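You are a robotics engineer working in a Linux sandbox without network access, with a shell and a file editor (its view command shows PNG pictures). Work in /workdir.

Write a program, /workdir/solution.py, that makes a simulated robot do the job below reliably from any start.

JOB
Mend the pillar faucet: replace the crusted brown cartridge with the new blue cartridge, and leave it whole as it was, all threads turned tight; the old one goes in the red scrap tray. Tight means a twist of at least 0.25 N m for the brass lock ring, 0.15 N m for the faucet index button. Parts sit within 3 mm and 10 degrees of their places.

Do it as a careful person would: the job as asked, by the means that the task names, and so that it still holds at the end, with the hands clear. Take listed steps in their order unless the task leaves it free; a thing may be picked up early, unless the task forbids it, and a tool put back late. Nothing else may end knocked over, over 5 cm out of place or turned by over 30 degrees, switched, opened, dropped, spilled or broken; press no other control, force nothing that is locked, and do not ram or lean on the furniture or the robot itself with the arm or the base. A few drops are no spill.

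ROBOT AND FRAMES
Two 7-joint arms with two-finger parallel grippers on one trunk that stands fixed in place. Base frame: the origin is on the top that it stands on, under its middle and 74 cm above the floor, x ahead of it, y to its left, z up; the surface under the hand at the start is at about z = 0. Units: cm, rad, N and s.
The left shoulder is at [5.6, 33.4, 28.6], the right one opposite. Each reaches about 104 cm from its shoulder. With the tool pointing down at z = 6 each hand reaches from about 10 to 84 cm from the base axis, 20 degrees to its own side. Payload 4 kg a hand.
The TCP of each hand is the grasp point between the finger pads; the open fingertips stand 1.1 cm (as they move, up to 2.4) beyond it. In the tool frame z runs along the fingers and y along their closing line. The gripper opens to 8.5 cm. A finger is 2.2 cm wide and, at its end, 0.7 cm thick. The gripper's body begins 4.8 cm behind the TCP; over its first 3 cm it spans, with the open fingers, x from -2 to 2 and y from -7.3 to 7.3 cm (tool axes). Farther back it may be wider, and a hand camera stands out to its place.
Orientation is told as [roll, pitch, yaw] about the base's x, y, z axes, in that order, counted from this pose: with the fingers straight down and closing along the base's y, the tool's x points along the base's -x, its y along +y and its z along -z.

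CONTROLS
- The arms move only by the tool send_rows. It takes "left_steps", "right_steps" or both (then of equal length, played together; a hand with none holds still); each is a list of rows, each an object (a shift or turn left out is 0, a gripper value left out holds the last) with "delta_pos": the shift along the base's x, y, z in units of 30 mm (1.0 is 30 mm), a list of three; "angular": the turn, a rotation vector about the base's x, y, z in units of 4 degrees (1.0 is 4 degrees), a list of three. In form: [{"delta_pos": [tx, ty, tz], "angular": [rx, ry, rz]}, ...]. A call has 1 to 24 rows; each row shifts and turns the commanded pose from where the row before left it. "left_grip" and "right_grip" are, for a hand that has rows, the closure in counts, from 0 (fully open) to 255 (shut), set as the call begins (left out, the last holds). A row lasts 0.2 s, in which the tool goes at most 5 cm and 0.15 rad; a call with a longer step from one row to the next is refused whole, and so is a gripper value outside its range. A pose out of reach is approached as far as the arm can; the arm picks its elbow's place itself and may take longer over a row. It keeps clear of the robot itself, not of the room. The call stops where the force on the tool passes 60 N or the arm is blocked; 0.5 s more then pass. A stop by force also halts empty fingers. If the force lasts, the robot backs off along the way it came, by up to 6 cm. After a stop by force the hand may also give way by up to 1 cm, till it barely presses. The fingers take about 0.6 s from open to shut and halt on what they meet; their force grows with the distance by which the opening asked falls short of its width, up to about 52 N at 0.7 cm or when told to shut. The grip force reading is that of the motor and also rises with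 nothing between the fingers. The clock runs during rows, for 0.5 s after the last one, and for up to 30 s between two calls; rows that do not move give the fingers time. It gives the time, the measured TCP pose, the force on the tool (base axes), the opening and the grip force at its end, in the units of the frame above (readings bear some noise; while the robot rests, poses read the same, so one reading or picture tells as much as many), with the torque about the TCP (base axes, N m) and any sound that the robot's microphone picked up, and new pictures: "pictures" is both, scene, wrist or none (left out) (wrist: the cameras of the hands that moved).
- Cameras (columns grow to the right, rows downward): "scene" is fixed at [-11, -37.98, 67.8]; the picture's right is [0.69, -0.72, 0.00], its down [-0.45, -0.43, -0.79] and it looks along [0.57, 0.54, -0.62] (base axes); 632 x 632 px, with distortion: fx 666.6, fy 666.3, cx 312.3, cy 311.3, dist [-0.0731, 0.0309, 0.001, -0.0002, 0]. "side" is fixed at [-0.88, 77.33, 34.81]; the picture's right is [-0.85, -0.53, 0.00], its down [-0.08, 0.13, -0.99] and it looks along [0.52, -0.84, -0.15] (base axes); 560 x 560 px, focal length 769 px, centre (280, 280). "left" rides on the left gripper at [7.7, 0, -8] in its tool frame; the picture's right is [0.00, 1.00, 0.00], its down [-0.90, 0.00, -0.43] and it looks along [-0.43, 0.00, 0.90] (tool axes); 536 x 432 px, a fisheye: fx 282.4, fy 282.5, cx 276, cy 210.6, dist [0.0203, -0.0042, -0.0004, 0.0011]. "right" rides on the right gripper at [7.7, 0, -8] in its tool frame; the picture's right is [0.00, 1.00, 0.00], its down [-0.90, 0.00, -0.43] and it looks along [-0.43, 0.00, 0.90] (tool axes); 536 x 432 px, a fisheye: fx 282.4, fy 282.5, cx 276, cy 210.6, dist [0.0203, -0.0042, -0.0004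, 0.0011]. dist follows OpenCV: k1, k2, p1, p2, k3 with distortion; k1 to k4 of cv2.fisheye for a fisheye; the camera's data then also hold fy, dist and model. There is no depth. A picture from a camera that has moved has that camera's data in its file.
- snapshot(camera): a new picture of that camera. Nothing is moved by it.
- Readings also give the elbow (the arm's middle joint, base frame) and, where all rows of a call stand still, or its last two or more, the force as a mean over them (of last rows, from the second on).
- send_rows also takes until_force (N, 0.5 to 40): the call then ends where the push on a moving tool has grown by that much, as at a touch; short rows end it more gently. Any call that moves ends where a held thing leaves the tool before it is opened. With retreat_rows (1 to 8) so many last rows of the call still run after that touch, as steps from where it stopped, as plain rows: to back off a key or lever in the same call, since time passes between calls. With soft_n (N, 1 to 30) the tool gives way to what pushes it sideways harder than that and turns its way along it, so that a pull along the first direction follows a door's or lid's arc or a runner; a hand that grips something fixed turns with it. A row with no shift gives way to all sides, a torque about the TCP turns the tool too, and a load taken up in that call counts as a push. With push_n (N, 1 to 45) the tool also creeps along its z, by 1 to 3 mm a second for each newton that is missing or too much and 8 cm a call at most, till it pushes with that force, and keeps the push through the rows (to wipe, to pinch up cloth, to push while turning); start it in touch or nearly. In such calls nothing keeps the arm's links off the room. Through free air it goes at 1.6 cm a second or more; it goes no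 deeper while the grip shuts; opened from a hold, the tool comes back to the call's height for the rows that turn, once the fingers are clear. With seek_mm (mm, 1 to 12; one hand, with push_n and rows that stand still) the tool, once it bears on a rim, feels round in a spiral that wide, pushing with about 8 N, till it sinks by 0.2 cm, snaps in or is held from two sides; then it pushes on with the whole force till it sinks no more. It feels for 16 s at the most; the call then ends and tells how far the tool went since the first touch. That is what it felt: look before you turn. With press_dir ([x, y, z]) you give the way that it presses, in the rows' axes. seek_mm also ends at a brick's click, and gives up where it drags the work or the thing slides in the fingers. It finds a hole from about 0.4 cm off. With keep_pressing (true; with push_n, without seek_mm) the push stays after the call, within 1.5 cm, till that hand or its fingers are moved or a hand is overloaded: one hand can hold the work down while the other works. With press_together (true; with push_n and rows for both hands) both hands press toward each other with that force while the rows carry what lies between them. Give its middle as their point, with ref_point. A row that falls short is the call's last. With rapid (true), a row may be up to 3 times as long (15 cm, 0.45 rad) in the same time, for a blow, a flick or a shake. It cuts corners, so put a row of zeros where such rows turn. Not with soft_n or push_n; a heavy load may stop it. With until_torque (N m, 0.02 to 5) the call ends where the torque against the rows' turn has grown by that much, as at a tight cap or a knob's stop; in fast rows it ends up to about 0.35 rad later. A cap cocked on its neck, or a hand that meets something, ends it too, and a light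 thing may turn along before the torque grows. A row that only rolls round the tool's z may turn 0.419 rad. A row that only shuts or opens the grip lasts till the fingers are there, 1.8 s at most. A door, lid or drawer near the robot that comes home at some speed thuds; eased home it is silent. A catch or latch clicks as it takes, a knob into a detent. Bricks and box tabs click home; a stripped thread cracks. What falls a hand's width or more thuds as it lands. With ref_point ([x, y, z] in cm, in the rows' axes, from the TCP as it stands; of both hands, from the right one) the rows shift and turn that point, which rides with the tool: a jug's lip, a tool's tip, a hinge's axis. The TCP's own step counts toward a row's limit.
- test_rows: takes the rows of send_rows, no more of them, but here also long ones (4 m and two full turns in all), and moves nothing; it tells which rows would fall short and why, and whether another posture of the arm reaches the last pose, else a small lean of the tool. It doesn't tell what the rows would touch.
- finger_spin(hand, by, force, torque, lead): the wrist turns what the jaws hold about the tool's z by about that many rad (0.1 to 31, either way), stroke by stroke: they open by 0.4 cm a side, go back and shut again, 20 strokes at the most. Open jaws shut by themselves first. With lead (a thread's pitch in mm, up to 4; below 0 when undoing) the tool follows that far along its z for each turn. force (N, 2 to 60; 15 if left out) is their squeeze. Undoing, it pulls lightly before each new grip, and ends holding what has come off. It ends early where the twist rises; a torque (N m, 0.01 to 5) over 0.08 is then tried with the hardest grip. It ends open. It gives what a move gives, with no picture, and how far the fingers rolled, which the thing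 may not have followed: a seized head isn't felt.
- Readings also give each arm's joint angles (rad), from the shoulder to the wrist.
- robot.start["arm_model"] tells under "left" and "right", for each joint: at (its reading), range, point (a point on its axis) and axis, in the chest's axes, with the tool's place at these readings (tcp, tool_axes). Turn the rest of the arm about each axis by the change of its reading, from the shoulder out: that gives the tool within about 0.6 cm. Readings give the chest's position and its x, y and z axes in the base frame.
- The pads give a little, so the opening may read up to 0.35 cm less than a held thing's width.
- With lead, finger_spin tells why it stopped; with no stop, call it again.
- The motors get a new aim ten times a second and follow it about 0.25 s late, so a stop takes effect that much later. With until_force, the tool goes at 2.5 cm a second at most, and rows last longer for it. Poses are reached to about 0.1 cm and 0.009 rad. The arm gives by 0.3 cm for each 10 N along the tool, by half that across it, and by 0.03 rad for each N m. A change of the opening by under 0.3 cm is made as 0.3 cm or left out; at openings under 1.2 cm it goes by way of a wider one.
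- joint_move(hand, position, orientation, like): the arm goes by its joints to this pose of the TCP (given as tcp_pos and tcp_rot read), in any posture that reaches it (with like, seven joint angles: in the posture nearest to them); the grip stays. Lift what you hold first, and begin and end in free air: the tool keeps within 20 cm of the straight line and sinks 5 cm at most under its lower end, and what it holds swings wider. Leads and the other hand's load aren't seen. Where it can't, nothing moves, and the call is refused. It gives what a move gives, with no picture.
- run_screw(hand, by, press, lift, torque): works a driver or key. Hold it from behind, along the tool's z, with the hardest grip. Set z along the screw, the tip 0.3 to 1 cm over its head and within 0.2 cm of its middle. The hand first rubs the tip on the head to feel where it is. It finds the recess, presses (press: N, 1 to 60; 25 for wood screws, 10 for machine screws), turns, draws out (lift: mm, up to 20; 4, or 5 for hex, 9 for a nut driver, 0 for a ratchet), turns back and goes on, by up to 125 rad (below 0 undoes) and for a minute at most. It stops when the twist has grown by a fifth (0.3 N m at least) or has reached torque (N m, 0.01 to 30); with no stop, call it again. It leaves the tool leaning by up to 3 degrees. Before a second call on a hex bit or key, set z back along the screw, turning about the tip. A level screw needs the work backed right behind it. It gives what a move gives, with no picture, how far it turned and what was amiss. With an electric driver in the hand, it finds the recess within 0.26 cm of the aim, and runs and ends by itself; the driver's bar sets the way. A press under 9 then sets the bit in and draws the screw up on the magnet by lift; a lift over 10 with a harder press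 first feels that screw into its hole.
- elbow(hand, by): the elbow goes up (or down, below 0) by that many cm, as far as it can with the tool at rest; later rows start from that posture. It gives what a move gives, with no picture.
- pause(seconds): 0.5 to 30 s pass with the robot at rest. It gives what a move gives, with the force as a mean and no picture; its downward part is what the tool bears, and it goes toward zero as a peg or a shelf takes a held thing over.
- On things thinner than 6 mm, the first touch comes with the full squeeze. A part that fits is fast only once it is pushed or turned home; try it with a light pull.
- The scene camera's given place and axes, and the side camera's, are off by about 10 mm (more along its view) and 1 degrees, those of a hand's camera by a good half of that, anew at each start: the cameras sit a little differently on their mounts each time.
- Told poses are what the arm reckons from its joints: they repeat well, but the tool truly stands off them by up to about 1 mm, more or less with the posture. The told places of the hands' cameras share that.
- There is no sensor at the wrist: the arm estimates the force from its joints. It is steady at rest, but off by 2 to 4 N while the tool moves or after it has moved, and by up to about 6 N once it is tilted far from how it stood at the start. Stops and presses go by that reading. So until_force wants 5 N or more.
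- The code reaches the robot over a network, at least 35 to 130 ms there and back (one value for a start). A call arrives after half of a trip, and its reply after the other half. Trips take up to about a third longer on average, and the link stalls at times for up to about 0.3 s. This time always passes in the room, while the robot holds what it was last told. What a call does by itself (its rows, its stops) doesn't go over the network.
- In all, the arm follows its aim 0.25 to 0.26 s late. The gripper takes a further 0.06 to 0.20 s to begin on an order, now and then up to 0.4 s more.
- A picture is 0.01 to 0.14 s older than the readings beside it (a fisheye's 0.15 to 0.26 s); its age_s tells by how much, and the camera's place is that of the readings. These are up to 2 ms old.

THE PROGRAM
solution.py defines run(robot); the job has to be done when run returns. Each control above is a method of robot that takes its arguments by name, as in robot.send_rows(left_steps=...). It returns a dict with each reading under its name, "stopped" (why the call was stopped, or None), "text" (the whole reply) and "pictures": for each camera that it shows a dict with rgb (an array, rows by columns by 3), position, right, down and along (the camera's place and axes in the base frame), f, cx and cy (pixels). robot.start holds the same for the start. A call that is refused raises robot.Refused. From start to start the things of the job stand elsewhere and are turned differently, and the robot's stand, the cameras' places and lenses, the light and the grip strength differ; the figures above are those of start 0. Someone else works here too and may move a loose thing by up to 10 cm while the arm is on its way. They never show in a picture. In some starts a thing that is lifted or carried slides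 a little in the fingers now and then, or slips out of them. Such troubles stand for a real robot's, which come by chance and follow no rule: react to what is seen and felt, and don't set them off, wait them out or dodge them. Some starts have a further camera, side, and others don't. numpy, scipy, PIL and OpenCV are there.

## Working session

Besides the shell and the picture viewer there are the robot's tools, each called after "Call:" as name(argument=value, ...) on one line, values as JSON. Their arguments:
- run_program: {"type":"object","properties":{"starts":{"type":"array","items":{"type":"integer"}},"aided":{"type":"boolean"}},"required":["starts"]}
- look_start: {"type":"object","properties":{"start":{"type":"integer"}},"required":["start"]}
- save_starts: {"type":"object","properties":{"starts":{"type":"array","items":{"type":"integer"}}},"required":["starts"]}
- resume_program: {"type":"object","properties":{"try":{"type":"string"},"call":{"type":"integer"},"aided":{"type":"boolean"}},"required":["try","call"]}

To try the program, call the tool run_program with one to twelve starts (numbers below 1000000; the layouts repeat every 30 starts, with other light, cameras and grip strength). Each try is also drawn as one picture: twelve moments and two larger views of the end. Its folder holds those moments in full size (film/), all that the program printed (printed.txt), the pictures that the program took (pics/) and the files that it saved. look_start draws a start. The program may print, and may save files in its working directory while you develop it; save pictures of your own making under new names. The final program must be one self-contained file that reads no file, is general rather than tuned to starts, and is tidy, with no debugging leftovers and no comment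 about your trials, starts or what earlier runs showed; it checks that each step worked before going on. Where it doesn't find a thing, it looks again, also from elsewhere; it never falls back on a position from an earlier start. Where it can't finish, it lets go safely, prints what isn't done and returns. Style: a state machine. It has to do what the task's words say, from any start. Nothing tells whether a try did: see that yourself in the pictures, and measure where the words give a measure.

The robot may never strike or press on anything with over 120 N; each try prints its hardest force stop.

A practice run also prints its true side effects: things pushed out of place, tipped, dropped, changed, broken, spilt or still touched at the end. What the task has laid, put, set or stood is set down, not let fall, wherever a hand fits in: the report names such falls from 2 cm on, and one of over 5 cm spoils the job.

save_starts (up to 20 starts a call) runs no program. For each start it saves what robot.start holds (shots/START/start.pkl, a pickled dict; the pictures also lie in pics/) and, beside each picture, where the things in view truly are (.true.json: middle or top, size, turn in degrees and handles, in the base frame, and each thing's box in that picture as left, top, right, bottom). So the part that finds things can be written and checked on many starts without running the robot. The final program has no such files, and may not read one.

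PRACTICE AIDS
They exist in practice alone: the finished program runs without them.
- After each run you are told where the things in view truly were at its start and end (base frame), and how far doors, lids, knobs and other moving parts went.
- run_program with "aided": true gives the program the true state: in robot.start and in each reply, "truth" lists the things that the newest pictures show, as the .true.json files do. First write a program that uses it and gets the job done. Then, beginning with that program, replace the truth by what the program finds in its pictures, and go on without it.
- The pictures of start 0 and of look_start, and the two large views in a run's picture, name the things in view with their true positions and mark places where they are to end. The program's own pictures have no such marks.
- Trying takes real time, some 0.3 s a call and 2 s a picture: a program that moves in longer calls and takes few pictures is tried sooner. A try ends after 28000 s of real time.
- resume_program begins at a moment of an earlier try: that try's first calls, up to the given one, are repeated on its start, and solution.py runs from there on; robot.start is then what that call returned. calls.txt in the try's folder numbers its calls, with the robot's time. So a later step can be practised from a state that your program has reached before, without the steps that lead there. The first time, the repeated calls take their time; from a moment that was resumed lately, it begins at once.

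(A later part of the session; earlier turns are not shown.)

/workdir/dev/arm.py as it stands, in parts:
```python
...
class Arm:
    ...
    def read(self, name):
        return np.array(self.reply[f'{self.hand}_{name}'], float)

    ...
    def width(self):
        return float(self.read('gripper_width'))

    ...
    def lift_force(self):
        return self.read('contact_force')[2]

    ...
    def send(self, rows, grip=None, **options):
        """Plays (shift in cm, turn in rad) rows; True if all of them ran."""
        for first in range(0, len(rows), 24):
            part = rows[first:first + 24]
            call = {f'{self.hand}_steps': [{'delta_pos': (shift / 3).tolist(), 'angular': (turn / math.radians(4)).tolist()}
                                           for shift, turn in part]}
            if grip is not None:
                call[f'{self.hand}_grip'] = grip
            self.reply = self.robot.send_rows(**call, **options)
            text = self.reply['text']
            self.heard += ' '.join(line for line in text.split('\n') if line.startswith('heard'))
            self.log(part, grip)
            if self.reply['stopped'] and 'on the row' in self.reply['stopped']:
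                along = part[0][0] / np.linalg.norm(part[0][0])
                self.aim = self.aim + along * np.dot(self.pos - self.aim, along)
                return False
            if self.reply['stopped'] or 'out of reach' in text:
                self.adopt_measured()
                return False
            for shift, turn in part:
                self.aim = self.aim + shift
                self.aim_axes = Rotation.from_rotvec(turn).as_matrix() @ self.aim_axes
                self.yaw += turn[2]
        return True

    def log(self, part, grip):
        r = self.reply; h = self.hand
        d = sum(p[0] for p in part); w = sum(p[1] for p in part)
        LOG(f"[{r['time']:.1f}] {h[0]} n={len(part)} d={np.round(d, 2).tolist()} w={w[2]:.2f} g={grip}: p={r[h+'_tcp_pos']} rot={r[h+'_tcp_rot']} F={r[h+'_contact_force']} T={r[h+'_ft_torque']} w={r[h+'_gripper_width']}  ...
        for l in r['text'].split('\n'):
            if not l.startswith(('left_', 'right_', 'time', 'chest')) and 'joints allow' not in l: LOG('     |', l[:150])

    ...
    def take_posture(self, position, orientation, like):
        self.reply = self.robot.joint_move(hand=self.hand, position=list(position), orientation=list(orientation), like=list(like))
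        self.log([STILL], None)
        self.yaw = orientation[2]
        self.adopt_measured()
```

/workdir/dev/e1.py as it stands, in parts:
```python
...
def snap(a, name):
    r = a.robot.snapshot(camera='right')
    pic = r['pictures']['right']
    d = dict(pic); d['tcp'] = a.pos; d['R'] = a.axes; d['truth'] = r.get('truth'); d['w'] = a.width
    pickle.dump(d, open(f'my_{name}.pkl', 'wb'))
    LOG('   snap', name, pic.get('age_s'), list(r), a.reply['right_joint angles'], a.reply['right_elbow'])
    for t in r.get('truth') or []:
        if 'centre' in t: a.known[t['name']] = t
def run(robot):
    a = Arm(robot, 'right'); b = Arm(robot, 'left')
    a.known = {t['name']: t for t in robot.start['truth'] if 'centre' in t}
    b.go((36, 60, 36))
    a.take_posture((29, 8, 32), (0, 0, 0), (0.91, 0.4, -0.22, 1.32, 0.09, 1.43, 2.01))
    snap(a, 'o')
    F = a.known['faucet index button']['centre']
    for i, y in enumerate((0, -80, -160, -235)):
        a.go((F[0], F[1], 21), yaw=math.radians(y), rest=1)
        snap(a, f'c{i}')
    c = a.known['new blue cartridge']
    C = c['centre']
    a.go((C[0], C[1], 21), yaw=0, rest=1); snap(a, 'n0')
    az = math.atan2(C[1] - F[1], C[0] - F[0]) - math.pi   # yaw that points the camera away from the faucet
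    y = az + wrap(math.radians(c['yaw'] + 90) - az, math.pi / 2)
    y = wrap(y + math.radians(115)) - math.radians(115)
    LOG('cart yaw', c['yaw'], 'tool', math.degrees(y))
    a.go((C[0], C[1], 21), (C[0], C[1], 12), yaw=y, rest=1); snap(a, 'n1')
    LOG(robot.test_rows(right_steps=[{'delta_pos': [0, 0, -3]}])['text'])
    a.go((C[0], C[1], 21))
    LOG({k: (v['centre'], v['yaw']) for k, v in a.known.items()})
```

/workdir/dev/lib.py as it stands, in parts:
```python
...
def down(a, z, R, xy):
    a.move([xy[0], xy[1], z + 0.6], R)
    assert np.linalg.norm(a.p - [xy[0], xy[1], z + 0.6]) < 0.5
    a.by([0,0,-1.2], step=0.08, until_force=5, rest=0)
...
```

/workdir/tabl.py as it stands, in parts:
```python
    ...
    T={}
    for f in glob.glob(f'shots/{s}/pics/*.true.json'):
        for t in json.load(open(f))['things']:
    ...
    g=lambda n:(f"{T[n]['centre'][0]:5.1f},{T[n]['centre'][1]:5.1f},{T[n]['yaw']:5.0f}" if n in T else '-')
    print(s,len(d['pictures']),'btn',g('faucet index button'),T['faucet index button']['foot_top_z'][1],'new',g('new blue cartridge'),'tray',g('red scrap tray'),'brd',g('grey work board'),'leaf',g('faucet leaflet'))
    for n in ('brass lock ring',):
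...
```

View /workdir/v/a.png

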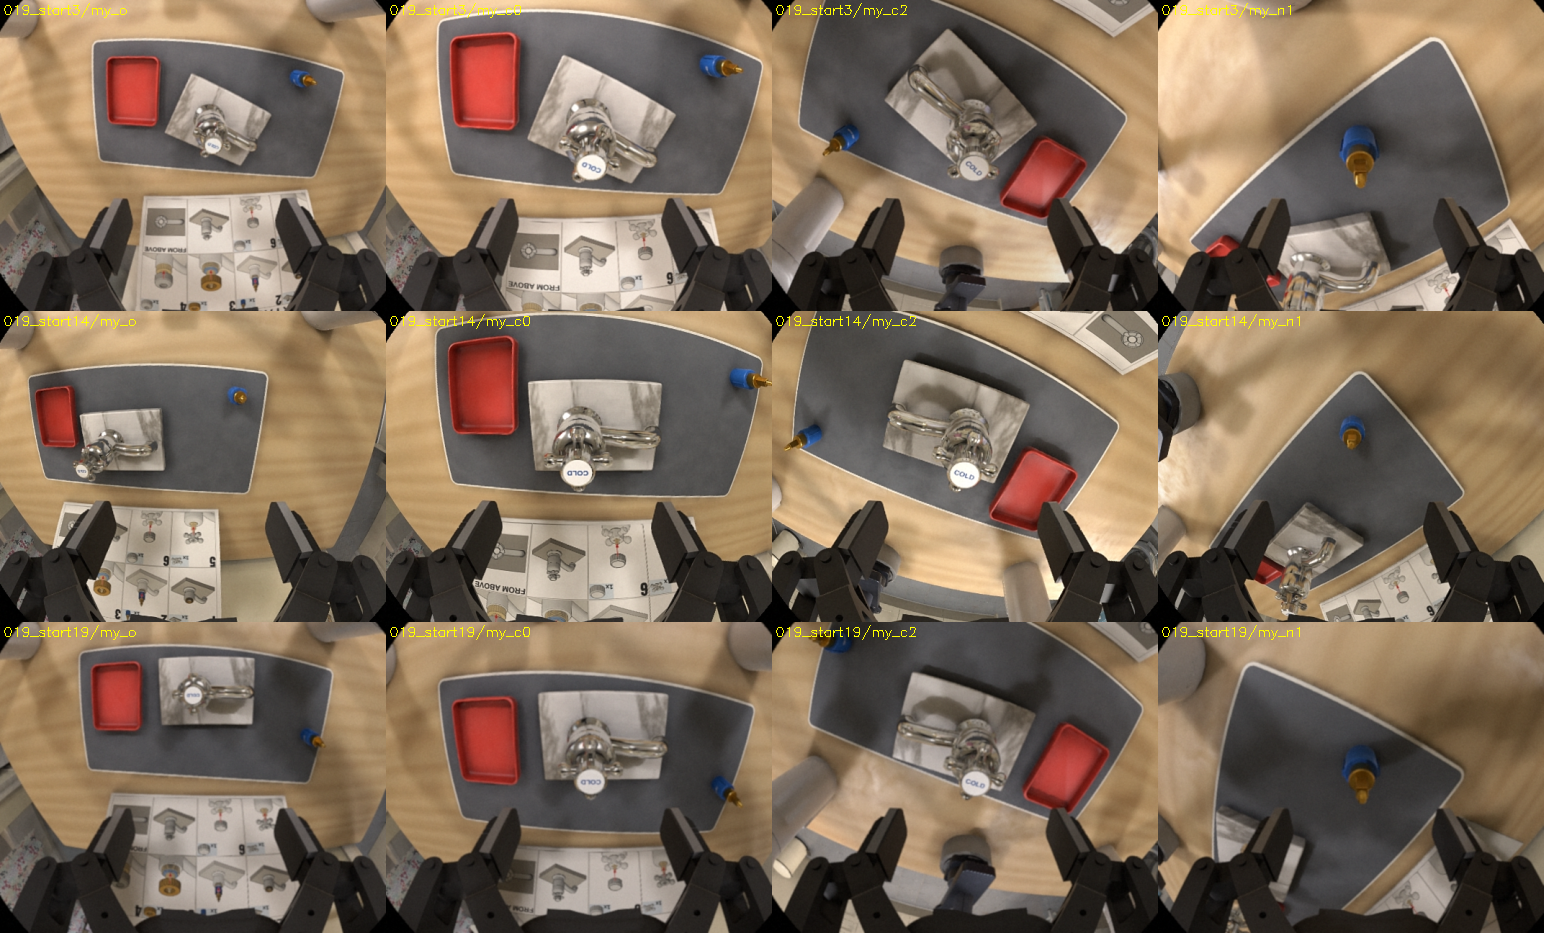

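```bash
mkdir -p /workdir/src && cd /workdir && cat > src/a_head.py <<'EOF'
"""Replaces the cartridge of a pillar faucet with the right arm and its hand camera.

Units are cm, rad, N and N m in the base frame. The hand works with its fingers down;
"yaw" is its turn about the vertical, at which the camera sits on the side yaw + pi.
"""
import math
from dataclasses import dataclass

import cv2
import numpy as np
from scipy.optimize import least_squares
from scipy.spatial.transform import Rotation
import pickle  # DEV


def LOG(*a):  # DEV
    with open('my_log.txt', 'a') as f: print(*a, file=f)  # DEV


@dataclass(frozen=True)
class Part:
    radius: float       # of its outline
    height: float
    seat: float         # height of its foot in the whole faucet
    hold: float         # TCP over its foot while it is held
    width: float        # between the fingers while it is held
    opening: float      # of the fingers on their way to it
    pitch: float = 0.0  # of its thread
    twist: float = 0.0  # to which it is tightened


PARTS = {
    'button': Part(1.3, 1.4, 13.7, 2.7, 2.55, 4.4, pitch=0.15, twist=0.27),
    'handle': Part(2.9, 1.8, 11.9, 2.55, 3.81, 6.5),
    'shroud': Part(2.55, 3.0, 8.8, 2.35, 5.05, 6.8),
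    'ring': Part(2.25, 1.8, 9.0, 2.45, 4.37, 6.0, pitch=0.2, twist=0.5),
    'old': Part(1.65, 7.9, 6.8, 6.1, 2.1, 4.0),
    'new': Part(1.65, 7.9, 6.8, 7.5, 0.88, 3.0),
}
THREAD_TURNS = 4
STUD_TOP = 14.7
NECK_TOP = 10.0
BOARD_TOP, BOARD_HALF = 0.8, (26.5, 13.5)
BLOCK_TOP, BLOCK_HALF, BLOCK_SHIFT = 2.8, (8.5, 6.2), 2.0
TRAY_FLOOR, TRAY_RIM, TRAY_HALF = 1.2, 3.2, (5.0, 6.5)
TRAVEL_HEIGHT = 19.5


class Trouble(Exception):
    """A step did not go as it should."""


class Dropped(Trouble):
    """The held part has left the fingers."""


def wrap(angle, period=2 * math.pi):
    return (angle + period / 2) % period - period / 2


def heading(angle):
    return np.array([math.cos(angle), math.sin(angle)])


def bearing(vector):
    return math.atan2(vector[1], vector[0])


def turned(points, angle):
    """Points (x, y) turned about the origin."""
    return np.asarray(points) @ np.array([heading(angle), heading(angle + math.pi / 2)])


def at(xy, z):
    return np.array([xy[0], xy[1], z], float)

EOF
cat > src/b_arm.py <<'EOF'

# ---------------------------------------------------------------------------- arm

TOOL_DOWN = np.diag([-1.0, 1.0, -1.0])
UP = np.array([0.0, 0.0, 1.0])
STILL = (np.zeros(3), np.zeros(3))
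UPRIGHT = np.zeros(3)
SHOULDERS = {'right': np.array([6.0, -33.0, 28.6]), 'left': np.array([6.0, 33.0, 28.6])}
WRIST_TO_TCP = 31.0


def tool_axes(yaw, lean=UPRIGHT):
    """Axes of a tool that is turned by yaw and then tipped by the rotation vector lean."""
    return (Rotation.from_rotvec(lean) * Rotation.from_euler('z', yaw)).as_matrix() @ TOOL_DOWN


def turn_between(axes_from, axes_to):
    return Rotation.from_matrix(axes_to @ axes_from.T).as_rotvec()


class Arm:
    """One arm. It keeps track of the commanded pose (aim), from which rows are counted."""

    def __init__(self, robot, hand):
        self.robot, self.hand, self.reply = robot, hand, robot.start
        self.shoulder = SHOULDERS[hand]
        self.sounds = ''
        self.yaw = 0.0
        self.aim_at_measured()

    def read(self, name):
        return np.array(self.reply[f'{self.hand}_{name}'], float)

    @property
    def pos(self):
        return self.read('tcp_pos')

    @property
    def axes(self):
        return Rotation.from_euler('xyz', self.read('tcp_rot')).as_matrix() @ TOOL_DOWN

    @property
    def width(self):
        return float(self.read('gripper_width'))

    @property
    def push(self):
        """Force with which the tool presses down."""
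        return self.read('contact_force')[2]

    @property
    def twist(self):
        """Torque with which the tool turns clockwise, seen from above."""
        return self.read('ft_torque')[2]

    def aim_at_measured(self):
        self.aim, self.aim_axes = self.pos, self.axes
        axis = np.cross(UP, -self.aim_axes[:, 2])
        sine = np.linalg.norm(axis)
        self.lean = axis * (math.asin(min(sine, 1.0)) / sine if sine > 1e-9 else 1.0)
        level = Rotation.from_rotvec(-self.lean).as_matrix() @ self.aim_axes
        self.yaw += wrap(bearing(-level[:2, 0]) - self.yaw)

    def take(self, reply):
        self.reply = reply
        self.sounds += ' '.join(line for line in reply['text'].split('\n') if line.startswith('heard'))
        self.log()  # DEV
        if 'left the tool' in (reply['stopped'] or ''):
            self.aim_at_measured()
            raise Dropped('the part slipped out of the fingers')

    def log(self):  # DEV
        r = self.reply; h = self.hand  # DEV
        LOG(f"[{r['time']:.1f}] {h[0]} {getattr(self, 'note', '')}: p={r[h+'_tcp_pos']} rot={r[h+'_tcp_rot']} F={r[h+'_contact_force']} Tz={r[h+'_ft_torque'][2]} w={r[h+'_gripper_width']} gf={r[h+'_grip_force']} j7={r[h+'_joint angles'][6]} e={np.round(r[h+'_elbow']).astype(int).tolist()}".replace(', ', ' '))  # DEV
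        self.note = ''  # DEV
        for l in r['text'].split('\n'):  # DEV
            if not l.startswith(('left_', 'right_', 'time', 'chest')) and 'joints allow' not in l: LOG('     |', l[:150])  # DEV

    def steps(self, rows):
        return {f'{self.hand}_steps': [{'delta_pos': (shift / 3).tolist(), 'angular': (turn / math.radians(4)).tolist()}
                                       for shift, turn in rows]}

    def play(self, rows, opening=None, **options):
        """Plays rows of (shift, turn); true if all of them ran to their end."""
        if opening is not None:
            options[f'{self.hand}_grip'] = int(round(np.clip(255 - opening / 8.5 * 252, 0, 255)))
        for first in range(0, len(rows), 24):
            some = rows[first:first + 24]
            self.note = f"n={len(some)} d={np.round(sum(p[0] for p in some), 2).tolist()} w={sum(p[1] for p in some)[2]:.2f} o={opening}"  # DEV
            self.take(self.robot.send_rows(**self.steps(some), **options))
            stopped = self.reply['stopped'] or ''
            if "on the row's line" in stopped and np.linalg.norm(some[0][0]) > 1e-6:
                along = some[0][0] / np.linalg.norm(some[0][0])
                self.aim = self.aim + along * np.dot(self.pos - self.aim, along)
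                return False
            if stopped or 'out of reach' in self.reply['text']:
                self.aim_at_measured()
                return False
            for shift, turn in some:
                self.aim = self.aim + shift
                self.aim_axes = Rotation.from_rotvec(turn).as_matrix() @ self.aim_axes
        return True

    def move(self, target=None, yaw=None, lean=None, step=4.0, rest=0, **options):
        """Goes in a straight line; what is left out stays as it is commanded."""
        shift = np.zeros(3) if target is None else np.asarray(target, float) - self.aim
        yaw = self.yaw if yaw is None else yaw
        lean = self.lean if lean is None else lean
        tip = np.linalg.norm(lean - self.lean)
        only_roll = np.linalg.norm(shift[:2]) + tip + np.linalg.norm(lean) < 1e-6 and abs(shift[2]) < 0.3
        swing = (abs(yaw - self.yaw) + tip) / (0.41 if only_roll else 0.145)
        count = max(1, math.ceil(np.linalg.norm(shift) / step - 1e-6), math.ceil(swing))
        poses = [self.aim_axes] + [tool_axes(self.yaw + (yaw - self.yaw) * k / count, self.lean + (lean - self.lean) * k / count)
                                   for k in range(1, count + 1)]
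        rows = [(shift / count, turn_between(a, b)) for a, b in zip(poses, poses[1:])]
        start_yaw, start_joint = self.yaw, self.read('joint angles')[6]
        if self.play(rows + [STILL] * rest, **options):
            self.yaw, self.lean = yaw, lean
            return True
        guess = start_yaw + 1.2 * (self.read('joint angles')[6] - start_joint)
        self.yaw = guess + wrap(self.yaw - guess)
        return False

    def rise(self, by, **options):
        return self.move(self.aim + by * UP, **options)

    def grip(self, opening):
        self.play([STILL], opening)
        return self.width

    def rest(self):
        self.play([STILL] * 3)

    def touch_down(self, lowest, force=6.0, step=0.15):
        """Goes down until it touches; false if nothing was met above the height lowest."""
        return not self.move(at(self.aim, lowest), step=step, until_force=force)

    def settle(self, target):
        """Takes out what is left between the measured place and the target."""
        for _ in range(3):
            miss = np.asarray(target) - self.pos
            if np.linalg.norm(miss[:2]) < 0.05 and abs(miss[2]) < 0.12:
                return
            self.move(self.aim + miss * (0.7 if np.linalg.norm(miss) < 0.25 else 1.0), rest=1)
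        if np.linalg.norm(np.asarray(target) - self.pos) > 0.3:
            raise Trouble('the hand does not get to its place')

    def free_yaw(self, xy):
        """The yaw at which the last joint is in the middle of its range."""
        return bearing(np.asarray(xy)[:2] - self.shoulder[:2]) - math.pi

    def raise_elbow(self):
        side = heading(self.free_yaw(self.pos) + math.pi / 2)
        if abs(np.dot(self.read('elbow')[:2] - self.shoulder[:2], side)) > 6.0:
            self.note = 'elbow'  # DEV
            self.take(self.robot.elbow(hand=self.hand, by=40))

    def reach(self, target, yaw=None, lean=UPRIGHT, opening=None):
        """Goes to a pose through free air and ends with the elbow up."""
        yaw = self.yaw if yaw is None else yaw
        for _ in range(4):
            arrived = self.move(target, yaw, lean, opening=opening)
            if self.reply['stopped']:
                raise Trouble(self.reply['stopped'])
            self.raise_elbow()
            if arrived:
                return
        raise Trouble('a place is out of reach')

    def take_posture(self, target, yaw, joints):
        self.note = 'joint_move'  # DEV
        self.take(self.robot.joint_move(hand=self.hand, position=list(target), orientation=[0.0, 0.0, yaw], like=list(joints)))
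        self.yaw = yaw
        self.aim_at_measured()

EOF
cat > src/d_room.py <<'EOF'

# ---------------------------------------------------------------------------- room to work

@dataclass
class Pose:
    xy: np.ndarray
    yaw: float = 0.0

    def place(self, points):
        return self.xy + turned(points, self.yaw)

    def local(self, points):
        return turned(np.asarray(points) - self.xy, -self.yaw)


def box_distance(points, half):
    """Signed distance of points from a rectangle round the origin."""
    over = np.abs(points) - half
    return np.linalg.norm(np.maximum(over, 0), axis=-1) + np.minimum(over.max(axis=-1), 0)


def hand_shape(opening):
    """The hand as upright cylinders: (toward the camera, sideways, radius, lower end over the TCP)."""
    shape = [(7.7, 0.0, 2.8, 5.5), (0.0, 0.0, 4.5, 7.5), (4.5, 0.0, 2.5, 8.0)]
    for side in (-1, 1):
        shape += [(0.0, side * (opening / 2 + 0.4), 1.2, -2.4), (0.0, side * (opening / 2 + 1.4), 1.5, 1.2),
                  (0.0, side * (opening / 4 + 3.3), 2.0, 4.0), (0.0, side * 2.0, 2.0, 4.5)]
    return np.array(shape)


class Bench:
    """Where things were last seen. The faucet's yaw is that of its spout, the board's that of its length."""

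    def __init__(self):
        self.board = self.faucet = self.tray = None
        self.loose = {}

    def gaps(self, points, without=None):
        """For each obstacle, its top and the distance of the points from it."""
        at_faucet = self.faucet.local(points)
        found = [(15.2, np.linalg.norm(at_faucet, axis=-1) - 3.0),
                 (7.5, box_distance(at_faucet - (5.0, 0.0), (5.0, 1.2))),
                 (BLOCK_TOP, box_distance(at_faucet - (BLOCK_SHIFT, 0.0), BLOCK_HALF)),
                 (30.0, self.board.local(points)[..., 1] + BOARD_HALF[1] + 1.5),
                 (60.0, np.linalg.norm(points, axis=-1) - 7.0)]
        found += [(60.0, np.linalg.norm(points - shoulder[:2], axis=-1) - 7.0) for shoulder in SHOULDERS.values()]
        if without != 'tray':
            found.append((TRAY_RIM, box_distance(self.tray.local(points), TRAY_HALF)))
        return found + [(TRAY_FLOOR + PARTS[name].height, np.linalg.norm(points - pose.xy, axis=-1) - PARTS[name].radius)
                        for name, pose in self.loose.items() if name != without]

    def clearance(self, xy, height, yaw, opening, without=None):
        """Least gap between the hand and the things while it comes down to this height."""
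        shape = hand_shape(opening)
        points = np.asarray(xy)[..., None, :] + turned(shape[:, :2], yaw + math.pi)
        return np.min([np.where(height + shape[:, 3] < top + 0.3, gap - shape[:, 2], np.inf).min(axis=-1)
                       for top, gap in self.gaps(points, without)], axis=0)

    def best_yaw(self, xy, height, options, opening, without=None):
        """Of the options, the yaw with enough room that leaves the camera nearest to the robot's right."""
        middle = bearing(xy - SHOULDERS['right'][:2]) - math.pi
        options = [yaw for yaw in (middle + wrap(option - middle) for option in options) if abs(yaw - middle) < 2.8]
        return max(options, key=lambda yaw: min(self.clearance(xy, height, yaw, opening, without), 2.0) - 0.2 * abs(yaw + 0.5))

    def free_spot(self, name, yaws):
        """A place on the board where the part can stand and be taken again."""
        part = PARTS[name]
        grid = np.stack(np.meshgrid(np.arange(-22.5, 23), np.arange(-9.5, 10)), axis=-1).reshape(-1, 2)
        spots = self.board.place(grid)
        room = np.min([gap for _, gap in self.gaps(spots, name)], axis=0) - part.radius
        hand = np.max([self.clearance(spots, BOARD_TOP + part.hold, yaw, part.opening, name) for yaw in yaws], axis=0)
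        stretch = np.linalg.norm(spots - SHOULDERS['right'][:2], axis=1)
        beside_new = np.linalg.norm(spots - self.loose['new'].xy, axis=1) if name != 'new' and 'new' in self.loose else np.inf
        score = (np.minimum(room, 3.2) + np.minimum(hand, 1.5) + 0.5 * np.minimum(beside_new, 10.0)
                 - 2.0 * np.maximum(stretch - 66.0, 0) - 0.02 * np.linalg.norm(spots - self.faucet.xy, axis=1))
        best = int(np.argmax(np.where((room > 0.7) & (hand > 0.3), score, -np.inf)))
        if room[best] <= 0.7 or hand[best] <= 0.3:
            raise Trouble('no free place on the board')
        return spots[best]

EOF
cat > dev/parktest.py <<'EOF'
import sys, json, glob
exec(open('src/a_head.py').read() + open('src/b_arm.py').read() + open('src/d_room.py').read())
tiles = []
for s in range(30):
    T = {}
    for f in glob.glob(f'shots/{s}/pics/*.true.json'):
        j = json.load(open(f))
        for t in (j if isinstance(j, list) else j.get('things', j.get('truth'))):
            if 'centre' in t: T[t['name']] = t
    if 'grey work board' not in T: T['grey work board'] = dict(centre=[24, -0.4], yaw=-89)
    P = lambda n, d=0: Pose(np.array(T[n]['centre'][:2], float), math.radians(T[n]['yaw'] + d))
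    b = Bench(); b.board = P('grey work board', 180); b.faucet = P('faucet index button', 180); b.tray = P('red scrap tray'); b.loose['new'] = P('new blue cartridge')
    out = []
    for n in ('button', 'handle', 'shroud', 'ring'):
        yaws = np.arange(8) * math.pi / 4
        xy = b.free_spot(n, yaws); b.loose[n] = Pose(xy)
    img = np.full((300, 330, 3), 255, np.uint8)
    px = lambda p: (int((45 - p[1]) * 4), int((60 - p[0]) * 4.5))
    for pose, half, sh, col in ((b.board, BOARD_HALF, 0, (90, 90, 90)), (b.faucet, BLOCK_HALF, 2, (0, 150, 0)), (b.tray, TRAY_HALF, 0, (0, 0, 255))):
        pts = pose.place(np.array([[1, 1], [1, -1], [-1, -1], [-1, 1]]) * half + (sh, 0))
        cv2.polylines(img, [np.array([px(p) for p in pts])], True, col)
    for n, p in b.loose.items():
        opts = (p.yaw + np.arange(4) * math.pi / 2) if n == 'new' else np.arange(4) * math.pi / 2 + b.faucet.yaw + math.pi / 4 if n == 'handle' else np.arange(12) * math.pi / 6
        y = b.best_yaw(p.xy, BOARD_TOP + PARTS[n].hold, opts, PARTS[n].opening, n)
        c = b.clearance(p.xy, BOARD_TOP + PARTS[n].hold, y, PARTS[n].opening, n)
        out.append(f'{n} {math.degrees(y):.0f} {c:.1f} r{np.linalg.norm(p.xy - [6, -33]):.0f}')
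        cv2.circle(img, px(p.xy), int(PARTS[n].radius * 4.2), (255, 0, 0) if n == 'new' else (0, 0, 0)); cv2.line(img, px(p.xy), px(p.xy - 7 * heading(y)), (0, 160, 255))
    cv2.putText(img, str(s), (5, 20), 0, 0.6, (0, 0, 0)); tiles.append(img[:260])
    print(s, ' | '.join(out))
cv2.imwrite('v/a.png', np.vstack([np.hstack(tiles[i:i + 6]) for i in range(0, 30, 6)])[::1, ::1])
EOF
python3 dev/parktest.py
```

```text
0 new -73 2.3 r42 | button -30 2.5 r52 | handle -51 1.9 r65 | shroud -30 3.3 r61 | ring -30 2.0 r45
1 new 48 4.0 r66 | button 30 2.0 r50 | handle -47 0.7 r58 | shroud 30 1.9 r64 | ring -30 1.9 r66
2 new -22 3.0 r65 | button 0 2.7 r41 | handle -129 1.8 r65 | shroud -30 2.0 r42 | ring -30 1.2 r36
3 new -43 2.0 r62 | button -30 3.2 r50 | handle -70 2.1 r66 | shroud -30 1.4 r44 | ring -60 0.6 r39
4 new 13 3.0 r57 | button 0 2.8 r42 | handle -124 2.5 r62 | shroud -30 1.7 r41 | ring -30 0.8 r37
5 new -2 3.3 r61 | button -0 2.7 r39 | handle -24 2.0 r63 | shroud -60 3.0 r65 | ring 0 2.0 r44
6 new -110 4.9 r65 | button 0 1.7 r49 | handle 43 2.6 r66 | shroud 0 1.7 r44 | ring 0 2.3 r55
7 new -4 3.3 r41 | button -30 1.2 r41 | handle -41 1.8 r60 | shroud -0 1.8 r56 | ring -30 2.0 r38
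8 new 27 1.7 r57 | button -30 1.6 r47 | handle -66 2.6 r66 | shroud -30 1.9 r42 | ring -30 2.3 r48
9 new -70 4.9 r63 | button 0 1.7 r47 | handle -217 2.0 r64 | shroud -30 1.9 r42 | ring 0 2.0 r64
10 new -48 7.6 r43 | button -30 1.8 r47 | handle -126 2.8 r53 | shroud -120 2.3 r66 | ring 0 1.5 r61
11 new -35 4.3 r72 | button -30 2.5 r47 | handle 41 2.1 r59 | shroud -90 4.1 r66 | ring -30 2.0 r43
12 new -43 5.6 r53 | button -30 0.6 r49 | handle -130 1.8 r57 | shroud 0 2.0 r58 | ring 0 2.0 r44
13 new -52 2.8 r46 | button -60 1.4 r40 | handle -38 2.3 r46 | shroud 0 2.0 r35 | ring -30 2.0 r52
14 new -48 9.1 r52 | button -30 2.6 r30 | handle -135 2.6 r50 | shroud -30 1.8 r43 | ring -30 2.0 r36
15 new -70 5.8 r47 | button -60 1.4 r39 | handle 36 1.9 r50 | shroud -0 2.5 r57 | ring -0 2.0 r34
16 new -66 4.8 r66 | button -60 1.3 r54 | handle -46 1.2 r62 | shroud -90 2.4 r66 | ring 0 2.0 r49
17 new -31 5.3 r58 | button -30 1.8 r37 | handle -129 2.0 r59 | shroud -30 2.4 r42 | ring -30 2.0 r39
18 new 10 3.5 r67 | button -30 1.7 r58 | handle -36 1.8 r65 | shroud -120 2.2 r62 | ring -30 1.7 r45
19 new -66 7.9 r68 | button -60 1.6 r49 | handle -44 2.3 r56 | shroud 0 2.0 r43 | ring -60 2.2 r59
20 new -6 4.2 r44 | button 0 1.5 r44 | handle -23 1.8 r59 | shroud 0 2.0 r64 | ring 0 2.0 r39
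21 new -105 3.3 r54 | button 0 2.0 r44 | handle -65 2.5 r62 | shroud -60 2.5 r63 | ring -30 2.0 r39
22 new -12 5.4 r54 | button 0 1.7 r38 | handle 38 2.4 r57 | shroud -30 2.0 r33 | ring 0 2.6 r56
23 new -11 2.0 r57 | button 0 2.0 r45 | handle -44 1.9 r61 | shroud 0 2.0 r65 | ring -30 2.0 r40
24 new -43 5.9 r50 | button -30 2.0 r43 | handle -56 2.6 r64 | shroud -30 2.0 r60 | ring -30 2.0 r38
25 new 6 3.8 r58 | button 0 1.3 r45 | handle -123 1.7 r61 | shroud -0 1.7 r41 | ring 0 1.0 r64
26 new -20 7.1 r46 | button -30 2.0 r38 | handle -41 2.4 r61 | shroud -30 1.9 r65 | ring -30 2.0 r41
27 new 11 4.5 r58 | button -0 1.7 r41 | handle 40 3.2 r61 | shroud -30 2.0 r36 | ring -60 1.7 r65
28 new -21 4.9 r55 | button -30 2.0 r43 | handle -46 1.9 r59 | shroud -30 1.9 r40 | ring -30 2.0 r65
29 new -87 3.9 r64 | button 30 1.9 r49 | handle -44 1.6 r66 | shroud -30 2.0 r47 | ring -60 1.9 r42
```

View /workdir/v/a.png

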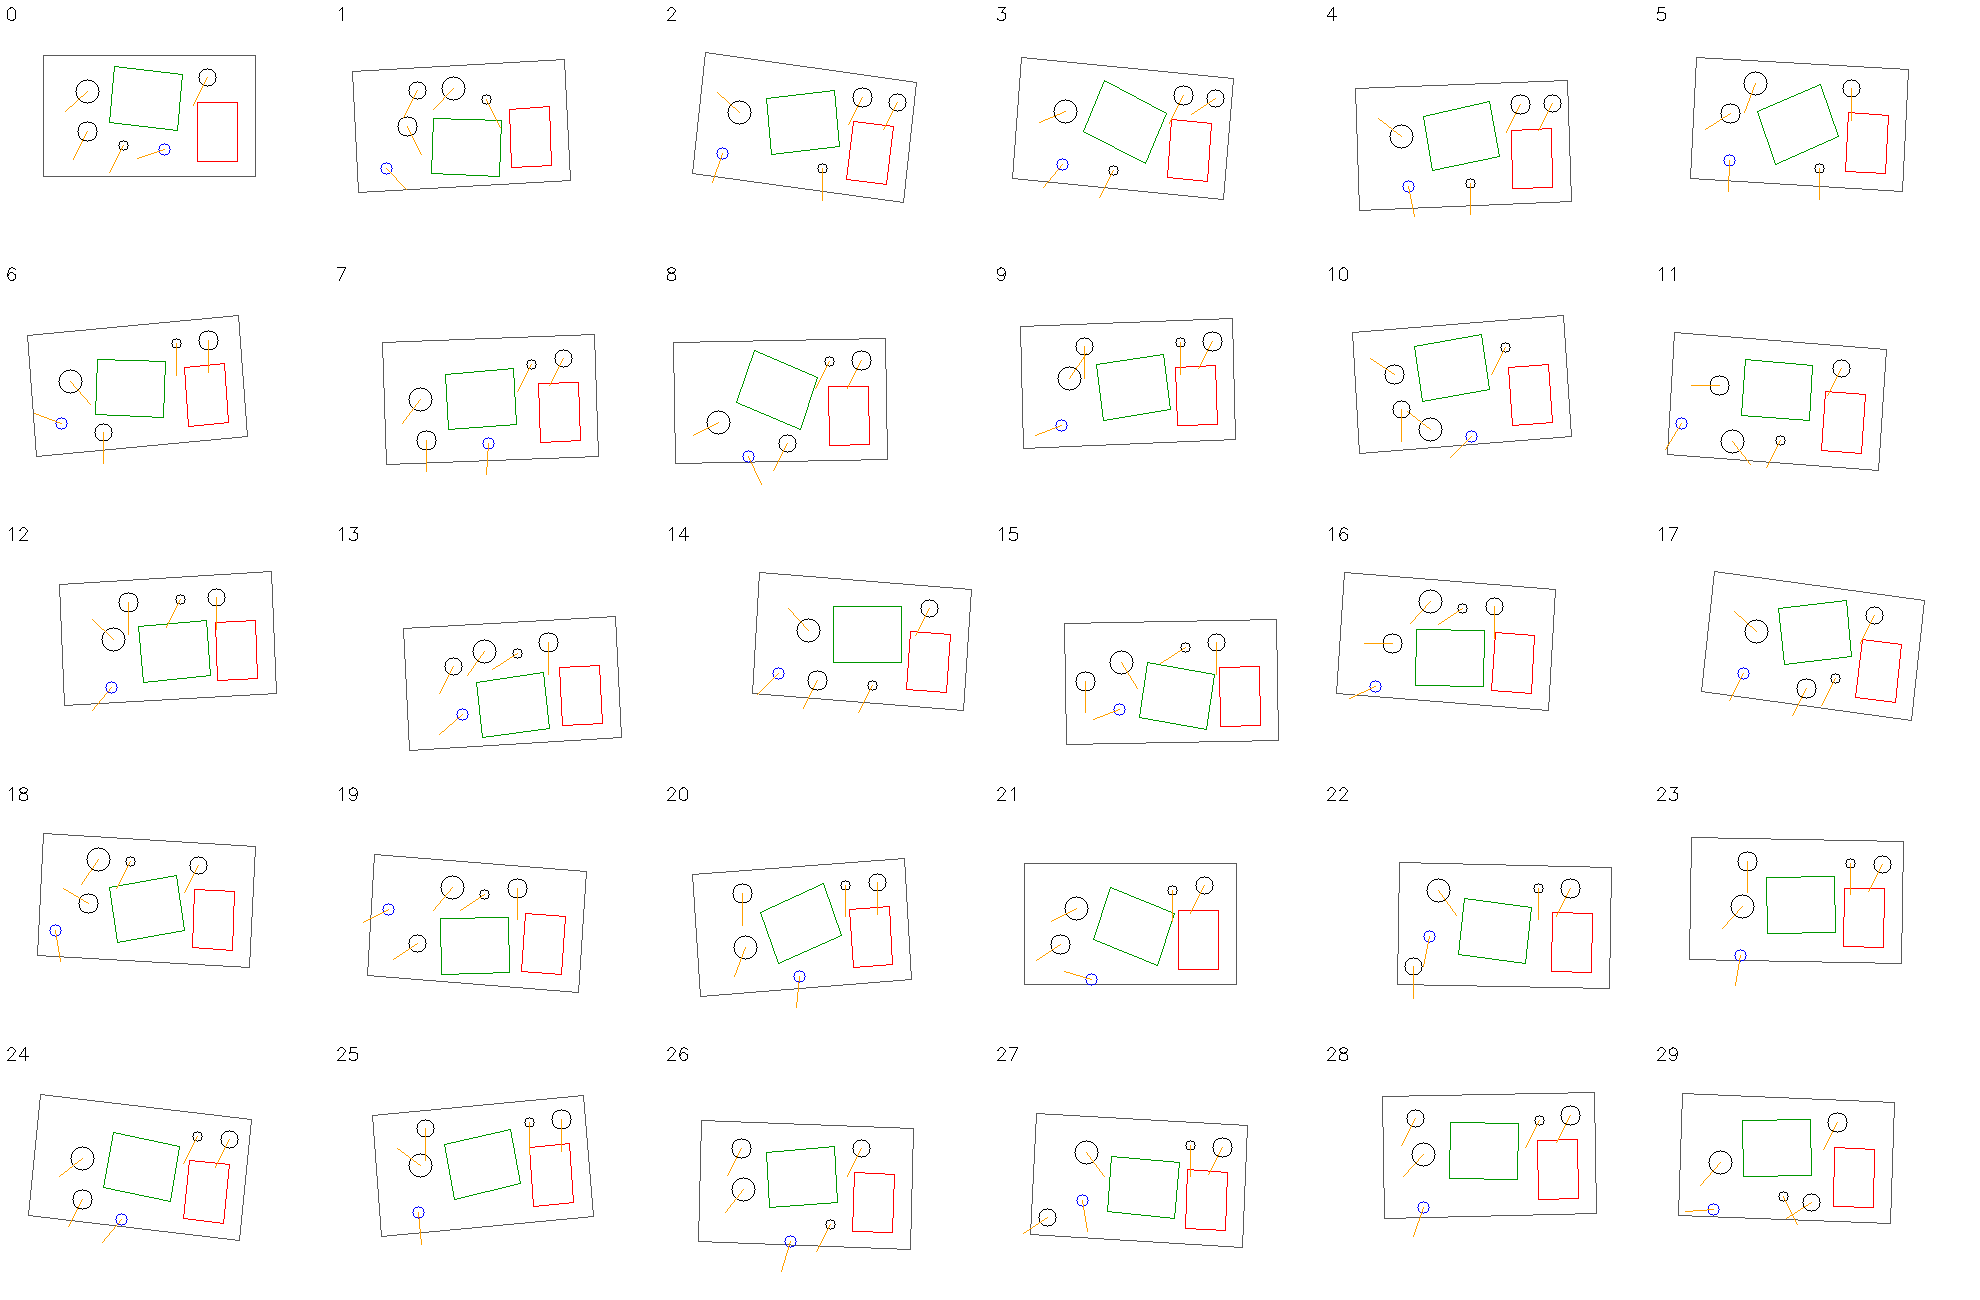

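```bash
cd /workdir && python3 - <<'EOF'
s = open('src/d_room.py').read()
s = s.replace("""        if without != 'tray':
            found.append((TRAY_RIM, box_distance(self.tray.local(points), TRAY_HALF)))
""", """        if without != 'old':
            found.append((TRAY_RIM, box_distance(self.tray.local(points), TRAY_HALF)))
            found.append((TRAY_FLOOR + PARTS['old'].height, np.linalg.norm(points - self.tray.xy, axis=-1) - PARTS['old'].radius))
""")
open('src/d_room.py','w').write(s)
EOF
cat > src/c_eye_truth.py <<'EOF'

NAMES = {'button': 'faucet index button', 'handle': 'cross handle', 'shroud': 'faucet bell shroud', 'ring': 'brass lock ring',
         'old': 'crusted brown cartridge', 'new': 'new blue cartridge', 'tray': 'red scrap tray', 'board': 'grey work board',
         'faucet': 'pillar faucet on its stone block'}


class Eye:
    def __init__(self, robot, arm):
        self.robot, self.arm, self.count = robot, arm, 0
        self.known = {}
        self.note(robot.start['truth'])

    def note(self, truth):
        for t in truth:
            if 'centre' in t and 'yaw' in t:
                old = self.known.get(t['name'])
                if old is None or np.abs(np.array(old['centre']) - t['centre']).max() > 0.15 or abs(old['yaw'] - t['yaw']) > 1.5 or abs(old['tilt'] - t['tilt']) > 0.5:
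                    LOG('     T', t['name'], t['centre'], t['yaw'], 'tilt', t['tilt'])
                self.known[t['name']] = t

    def look(self, tag):
        r = self.robot.snapshot(camera='right')
        d = dict(r['pictures']['right']); d['tcp'] = self.arm.pos; d['R'] = self.arm.axes; d['truth'] = r.get('truth'); d['w'] = self.arm.width
        pickle.dump(d, open(f'my_{self.count:03d}_{tag}.pkl', 'wb'))
        LOG('   look', self.count, tag)
        self.count += 1
        self.note(r['truth'])

    def pose(self, name):
        t = self.known[NAMES[name]]
        yaw = wrap(math.radians(t['yaw']) + (0 if name == 'tray' else math.pi))
        xy = np.array(t['centre'][:2], float)
        return Pose(xy - BLOCK_SHIFT * heading(yaw) if name == 'faucet' else xy, yaw)

    def foot(self, name):
        return self.known[NAMES[name]]['foot_top_z'][0]

EOF
cat > src/e_job_truth.py <<'EOF'

# ---------------------------------------------------------------------------- job

STROKE = 2.0
OFF_ORDER = ['button', 'handle', 'shroud', 'ring', 'old']
ON_ORDER = ['new', 'ring', 'shroud', 'handle', 'button']
GRIP_ANGLE = {'handle': math.pi / 4}


class Job:
    def __init__(self, robot):
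        self.arm, self.helper = Arm(robot, 'right'), Arm(robot, 'left')
        self.eye, self.bench = Eye(robot, self.arm), Bench()
        self.held_yaw = 0.0

    def yaw_options(self, name, part_yaw):
        if name in ('handle', 'new'):
            return part_yaw + GRIP_ANGLE.get(name, 0.0) + np.arange(4) * math.pi / 2
        return np.arange(12) * math.pi / 6

    def travel(self, xy, height, yaw, opening=None, lean=UPRIGHT):
        arm = self.arm
        level = max(TRAVEL_HEIGHT, height)
        if np.linalg.norm(arm.aim[:2] - xy) > 2.0 or abs(yaw - arm.yaw) > 0.2:
            arm.reach(at(arm.aim, max(level, arm.aim[2])), lean=arm.lean)
            arm.reach(at(xy, level), yaw, lean, opening)
        arm.reach(at(xy, height), yaw, lean, opening)

    def over_faucet(self, turn, tag, opening=None):
        """turn: of the hand against the spout; None for the middle of the wrist's range."""
        for _ in range(4):
            faucet = self.bench.faucet
            middle = self.arm.free_yaw(faucet.xy)
            yaw = middle if turn is None else middle + wrap(faucet.yaw + turn - middle)
            self.travel(faucet.xy, TRAVEL_HEIGHT, yaw, opening)
            self.eye.look(tag)
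            self.bench.faucet = self.eye.pose('faucet'); self.bench.tray = self.eye.pose('tray')
            if np.linalg.norm(self.bench.faucet.xy - faucet.xy) < 1.0:
                if turn is not None:
                    self.arm.move(yaw=yaw + wrap(self.bench.faucet.yaw - faucet.yaw))
                return self.bench.faucet
        raise Trouble('faucet')

    def lower_to(self, xy, height, above=1.0):
        arm = self.arm
        if not arm.move(at(xy, height + above), step=2.0):
            raise Trouble('the way down is blocked')
        arm.settle(at(xy, height + above))

    def close_on(self, name):
        if abs(self.arm.grip(0.0) - PARTS[name].width) > 0.3:
            raise Trouble(f'the fingers did not close on the {name}')

    def survey(self, _):
        self.helper.move((36, 60, 36))
        self.arm.take_posture((29, 8, 32), 0.0, (0.91, 0.4, -0.22, 1.32, 0.09, 1.43, 2.01))
        self.eye.look('overview')
        b = self.bench
        b.board, b.faucet, b.tray, b.loose['new'] = (self.eye.pose(n) for n in ('board', 'faucet', 'tray', 'new'))
        middle = self.arm.free_yaw(b.faucet.xy)
        for turn in (2.2, 0.75, -0.75, -2.2):
            self.arm.move(at(b.faucet.xy, 20.5), middle + turn)
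            self.eye.look('calib')
            if turn == 0.75: self.arm.raise_elbow()
        return 'take_off', 'button'

    def take_off(self, name):
        arm, part = self.arm, PARTS[name]
        turn = None
        if name != 'button' and name != 'ring':
            f = self.bench.faucet
            options = f.yaw + GRIP_ANGLE.get(name, 0.0) + np.arange(4) * math.pi / 2
            turn = min(options, key=lambda y: abs(wrap(y + 0.6))) - f.yaw
        faucet = self.over_faucet(turn, 'off_' + name, part.opening)
        self.lower_to(faucet.xy, part.seat + part.hold)
        if arm.touch_down(part.seat + part.hold, force=10, step=0.5) and arm.pos[2] > part.seat + part.hold + 0.3:
            raise Trouble('blocked on the way to the grip')
        self.eye.look('at_' + name)
        if part.pitch:
            self.unscrew(name)
        else:
            self.close_on(name)
            arm.sounds = ''
            for i in range({'handle': 1, 'shroud': 8, 'old': 9}[name]):
                arm.rise(0.2 if name == 'shroud' else 0.35, step=0.1, rest=2)
                if 'pop' in arm.sounds and name == 'shroud': break
            self.eye.look('pulled_' + name)
            if self.eye.foot('faucet') > 0.95 or arm.push < -8:
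                arm.move(at(arm.aim, part.seat + part.hold), step=0.15)
                raise Trouble('faucet lifts')
        self.held_yaw = arm.yaw - faucet.yaw
        arm.move(at(arm.aim, TRAVEL_HEIGHT), step=1.5)
        self.eye.look('up_' + name)
        return ('scrap' if name == 'old' else 'park'), name

    def unscrew(self, name):
        arm, part = self.arm, PARTS[name]
        middle, done = arm.yaw, 0.0
        free_height = part.seat + part.hold + THREAD_TURNS * part.pitch + 0.05
        while done < 2 * math.pi * (THREAD_TURNS + 2.5):
            self.close_on(name)
            start = arm.yaw
            if done == 0:
                arm.rest()
                for _ in range(4):
                    arm.move(yaw=arm.yaw + 0.06, rest=2)
            climb = min(part.pitch * (middle + STROKE - start) / (2 * math.pi), free_height - arm.aim[2])
            arm.move(arm.aim + climb * UP, middle + STROKE)
            done += arm.yaw - start
            if done > 2 * math.pi * THREAD_TURNS + 0.5:
                before = arm.push
                arm.rise(0.4, step=0.2, rest=2)
                if before - arm.push < 6:
                    return
                arm.rise(-0.4)
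            arm.grip(part.width + 1.1)
            arm.move(yaw=middle - STROKE)
        raise Trouble(f'the {name} does not come off')

    def set_down(self, name, xy, floor, yaw):
        arm, part = self.arm, PARTS[name]
        self.travel(xy, floor + part.hold + 1.0, yaw, lean=arm.lean)
        self.eye.look('low_' + name)
        if not arm.touch_down(floor + part.hold - 0.8):
            raise Trouble('nothing under the part')
        arm.grip(part.opening)
        self.bench.loose[name] = Pose(arm.pos[:2], arm.yaw - self.held_yaw)
        arm.move(at(arm.aim, floor + part.height + 4.0), step=2.0)
        self.eye.look('set_' + name)

    def park(self, name):
        part = PARTS[name]
        self.bench.loose['new'] = self.eye.pose('new')
        yaws = np.arange(12) * math.pi / 6
        xy = self.bench.free_spot(name, yaws)
        self.set_down(name, xy, BOARD_TOP, self.bench.best_yaw(xy, BOARD_TOP + part.hold, yaws, part.opening, name))
        return 'take_off', OFF_ORDER[OFF_ORDER.index(name) + 1]

    def scrap(self, name):
        part = PARTS[name]
        for _ in range(4):
            tray = self.bench.tray
            yaw = self.bench.best_yaw(tray.xy, TRAY_FLOOR + part.hold, np.arange(12) * math.pi / 6, part.opening, name)
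            self.travel(tray.xy, 12.0, yaw)
            self.eye.look('tray')
            self.bench.tray = self.eye.pose('tray')
            if np.linalg.norm(self.bench.tray.xy - tray.xy) < 1: break
        self.set_down(name, self.bench.tray.xy, TRAY_FLOOR, yaw)
        return 'pick', 'new'

    def pick(self, name):
        arm, part = self.arm, PARTS[name]
        height = BOARD_TOP + part.hold
        for _ in range(4):
            pose = self.bench.loose[name]
            options = self.yaw_options(name, pose.yaw)
            if name in ('new', 'handle', 'shroud'):
                middle = arm.free_yaw(self.bench.faucet.xy)
                options = [y for y in options if abs(wrap(self.bench.faucet.yaw + y - pose.yaw - middle)) < 2.4]
            yaw = self.bench.best_yaw(pose.xy, height, options, part.opening, name)
            if name == 'new':
                for extra in (-2.1, -1.05):
                    self.travel(pose.xy, 13.0, arm.free_yaw(pose.xy) + 1.05 + extra * 2 + 2.1, part.opening)
                    self.eye.look('round_new')
            self.travel(pose.xy, BOARD_TOP + part.height + 4.0, yaw, part.opening)
            self.eye.look('pick_' + name)
            seen = self.bench.loose[name] = self.eye.pose(name)
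            if np.linalg.norm(seen.xy - pose.xy) < 1.0 and (name not in ('new', 'handle') or abs(wrap(seen.yaw - pose.yaw)) < 0.1):
                break
        self.lower_to(seen.xy, height, above=0.7)
        arm.move(at(arm.aim, height))
        self.close_on(name)
        self.held_yaw = arm.yaw - seen.yaw
        del self.bench.loose[name]
        arm.rise(2.0, step=1.0)
        self.eye.look('held_' + name)
        return 'fit', name

    def fit(self, name):
        arm, part = self.arm, PARTS[name]
        faucet = self.over_faucet(None if part.pitch else self.held_yaw, 'on_' + name)
        home = part.seat + part.hold
        self.lower_to(faucet.xy, (NECK_TOP if name == 'new' else STUD_TOP) + part.hold, above=0.4)
        self.eye.look('above_' + name)
        rests = home + {'new': 2.3, 'shroud': 0.15}.get(name, THREAD_TURNS * part.pitch)
        arm.touch_down(rests - 0.6, force=7 if name != 'shroud' else 10, step=0.2)
        LOG('   rests', name, round(arm.pos[2] - rests, 2))
        self.eye.look('rest_' + name)
        if arm.pos[2] > rests + 0.3:
            arm.play([STILL] * 3, push_n=12, seek_mm=5)
            arm.aim_at_measured()
            self.eye.look('seek_' + name)
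            if arm.pos[2] > rests + 0.3:
                raise Trouble(f'the {name} does not go on')
        if name == 'new':
            for _ in range(4):
                arm.touch_down(arm.aim[2] - 3.0, force=38 - max(arm.push, 0), step=0.2)
                if arm.pos[2] < home + 0.1: break
            self.eye.look('home_new')
            arm.move(at(arm.aim, arm.pos[2]))
        if part.pitch:
            self.screw_on(name)
        arm.grip(part.opening)
        if name == 'shroud':
            arm.move(at(arm.aim, 15.3), step=2.0)
            arm.grip(2.4)
            arm.sounds = ''
            arm.touch_down(13.6, step=0.2)
            for _ in range(9):
                arm.rise(-0.3, rest=2)
                if 'snap' in arm.sounds or arm.push > 48: break
            arm.move(at(arm.aim, 15.3))
            arm.touch_down(13.6, step=0.1)
            arm.move(at(arm.aim, 15.3))
            arm.grip(part.opening)
        arm.move(at(arm.aim, TRAVEL_HEIGHT), step=2.0)
        self.eye.look('fitted_' + name)
        return ('finish', None) if name == 'button' else ('pick', ON_ORDER[ON_ORDER.index(name) + 1])

    def screw_on(self, name):
        arm, part = self.arm, PARTS[name]
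        middle, left = arm.yaw, 2 * math.pi * THREAD_TURNS - 0.9
        while left > 0.1:
            arm.grip(part.width - 0.35)
            start = arm.yaw
            by = min(left, start - (middle - STROKE))
            arm.move(arm.aim - part.pitch * by / (2 * math.pi) * UP, start - by)
            left -= start - arm.yaw
            arm.grip(part.width + 1.1)
            arm.move(yaw=middle + (STROKE if left > 0.1 else 1.0))
        self.eye.look('screwed_' + name)
        for _ in range(8):
            self.close_on(name)
            arm.rest()
            zero = arm.twist
            by = arm.yaw - (middle - 1.0)
            rows = [(np.array([0, 0, -part.pitch * 0.07 / (2 * math.pi)]), np.array([0, 0, -0.07]))] * int(by / 0.07)
            arm.play(rows, until_torque=0.22)
            arm.aim_at_measured(); arm.move(lean=UPRIGHT, rest=2)
            for _ in range(8):
                if arm.twist - zero > part.twist + 0.04: break
                arm.move(yaw=arm.yaw - 0.04, rest=2)
            loaded = arm.twist
            arm.grip(part.width + 1.1)
            arm.rest()
            LOG('   twist', name, round(loaded - arm.twist, 2))
            self.eye.look('tight_' + name)
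            if loaded - arm.twist > 0.8 * part.twist:
                return
            arm.move(yaw=middle + 1.0)
        raise Trouble('not tight')

    def finish(self, _):
        self.arm.reach(at(self.arm.aim, 30), yaw=-0.3)
        self.eye.look('end')
        return None, None


def run(robot):
    job = Job(robot)
    state, name = 'survey', None
    try:
        while state:
            LOG('==', state, name)
            state, name = getattr(job, state)(name)
    except Exception as e:
        import traceback
        LOG(traceback.format_exc())
        print('FAILED', state, name, repr(e))
        job.arm.rest(); job.arm.rest(); job.eye.look('failed')
        try:
            job.arm.move(at(job.arm.aim, 26)); job.eye.look('failed')
        except Exception: pass
EOF
cat src/a_head.py src/b_arm.py src/d_room.py src/c_eye_truth.py src/e_job_truth.py > solution.py; python3 -c "import solution"
```

```text
(no output)
```

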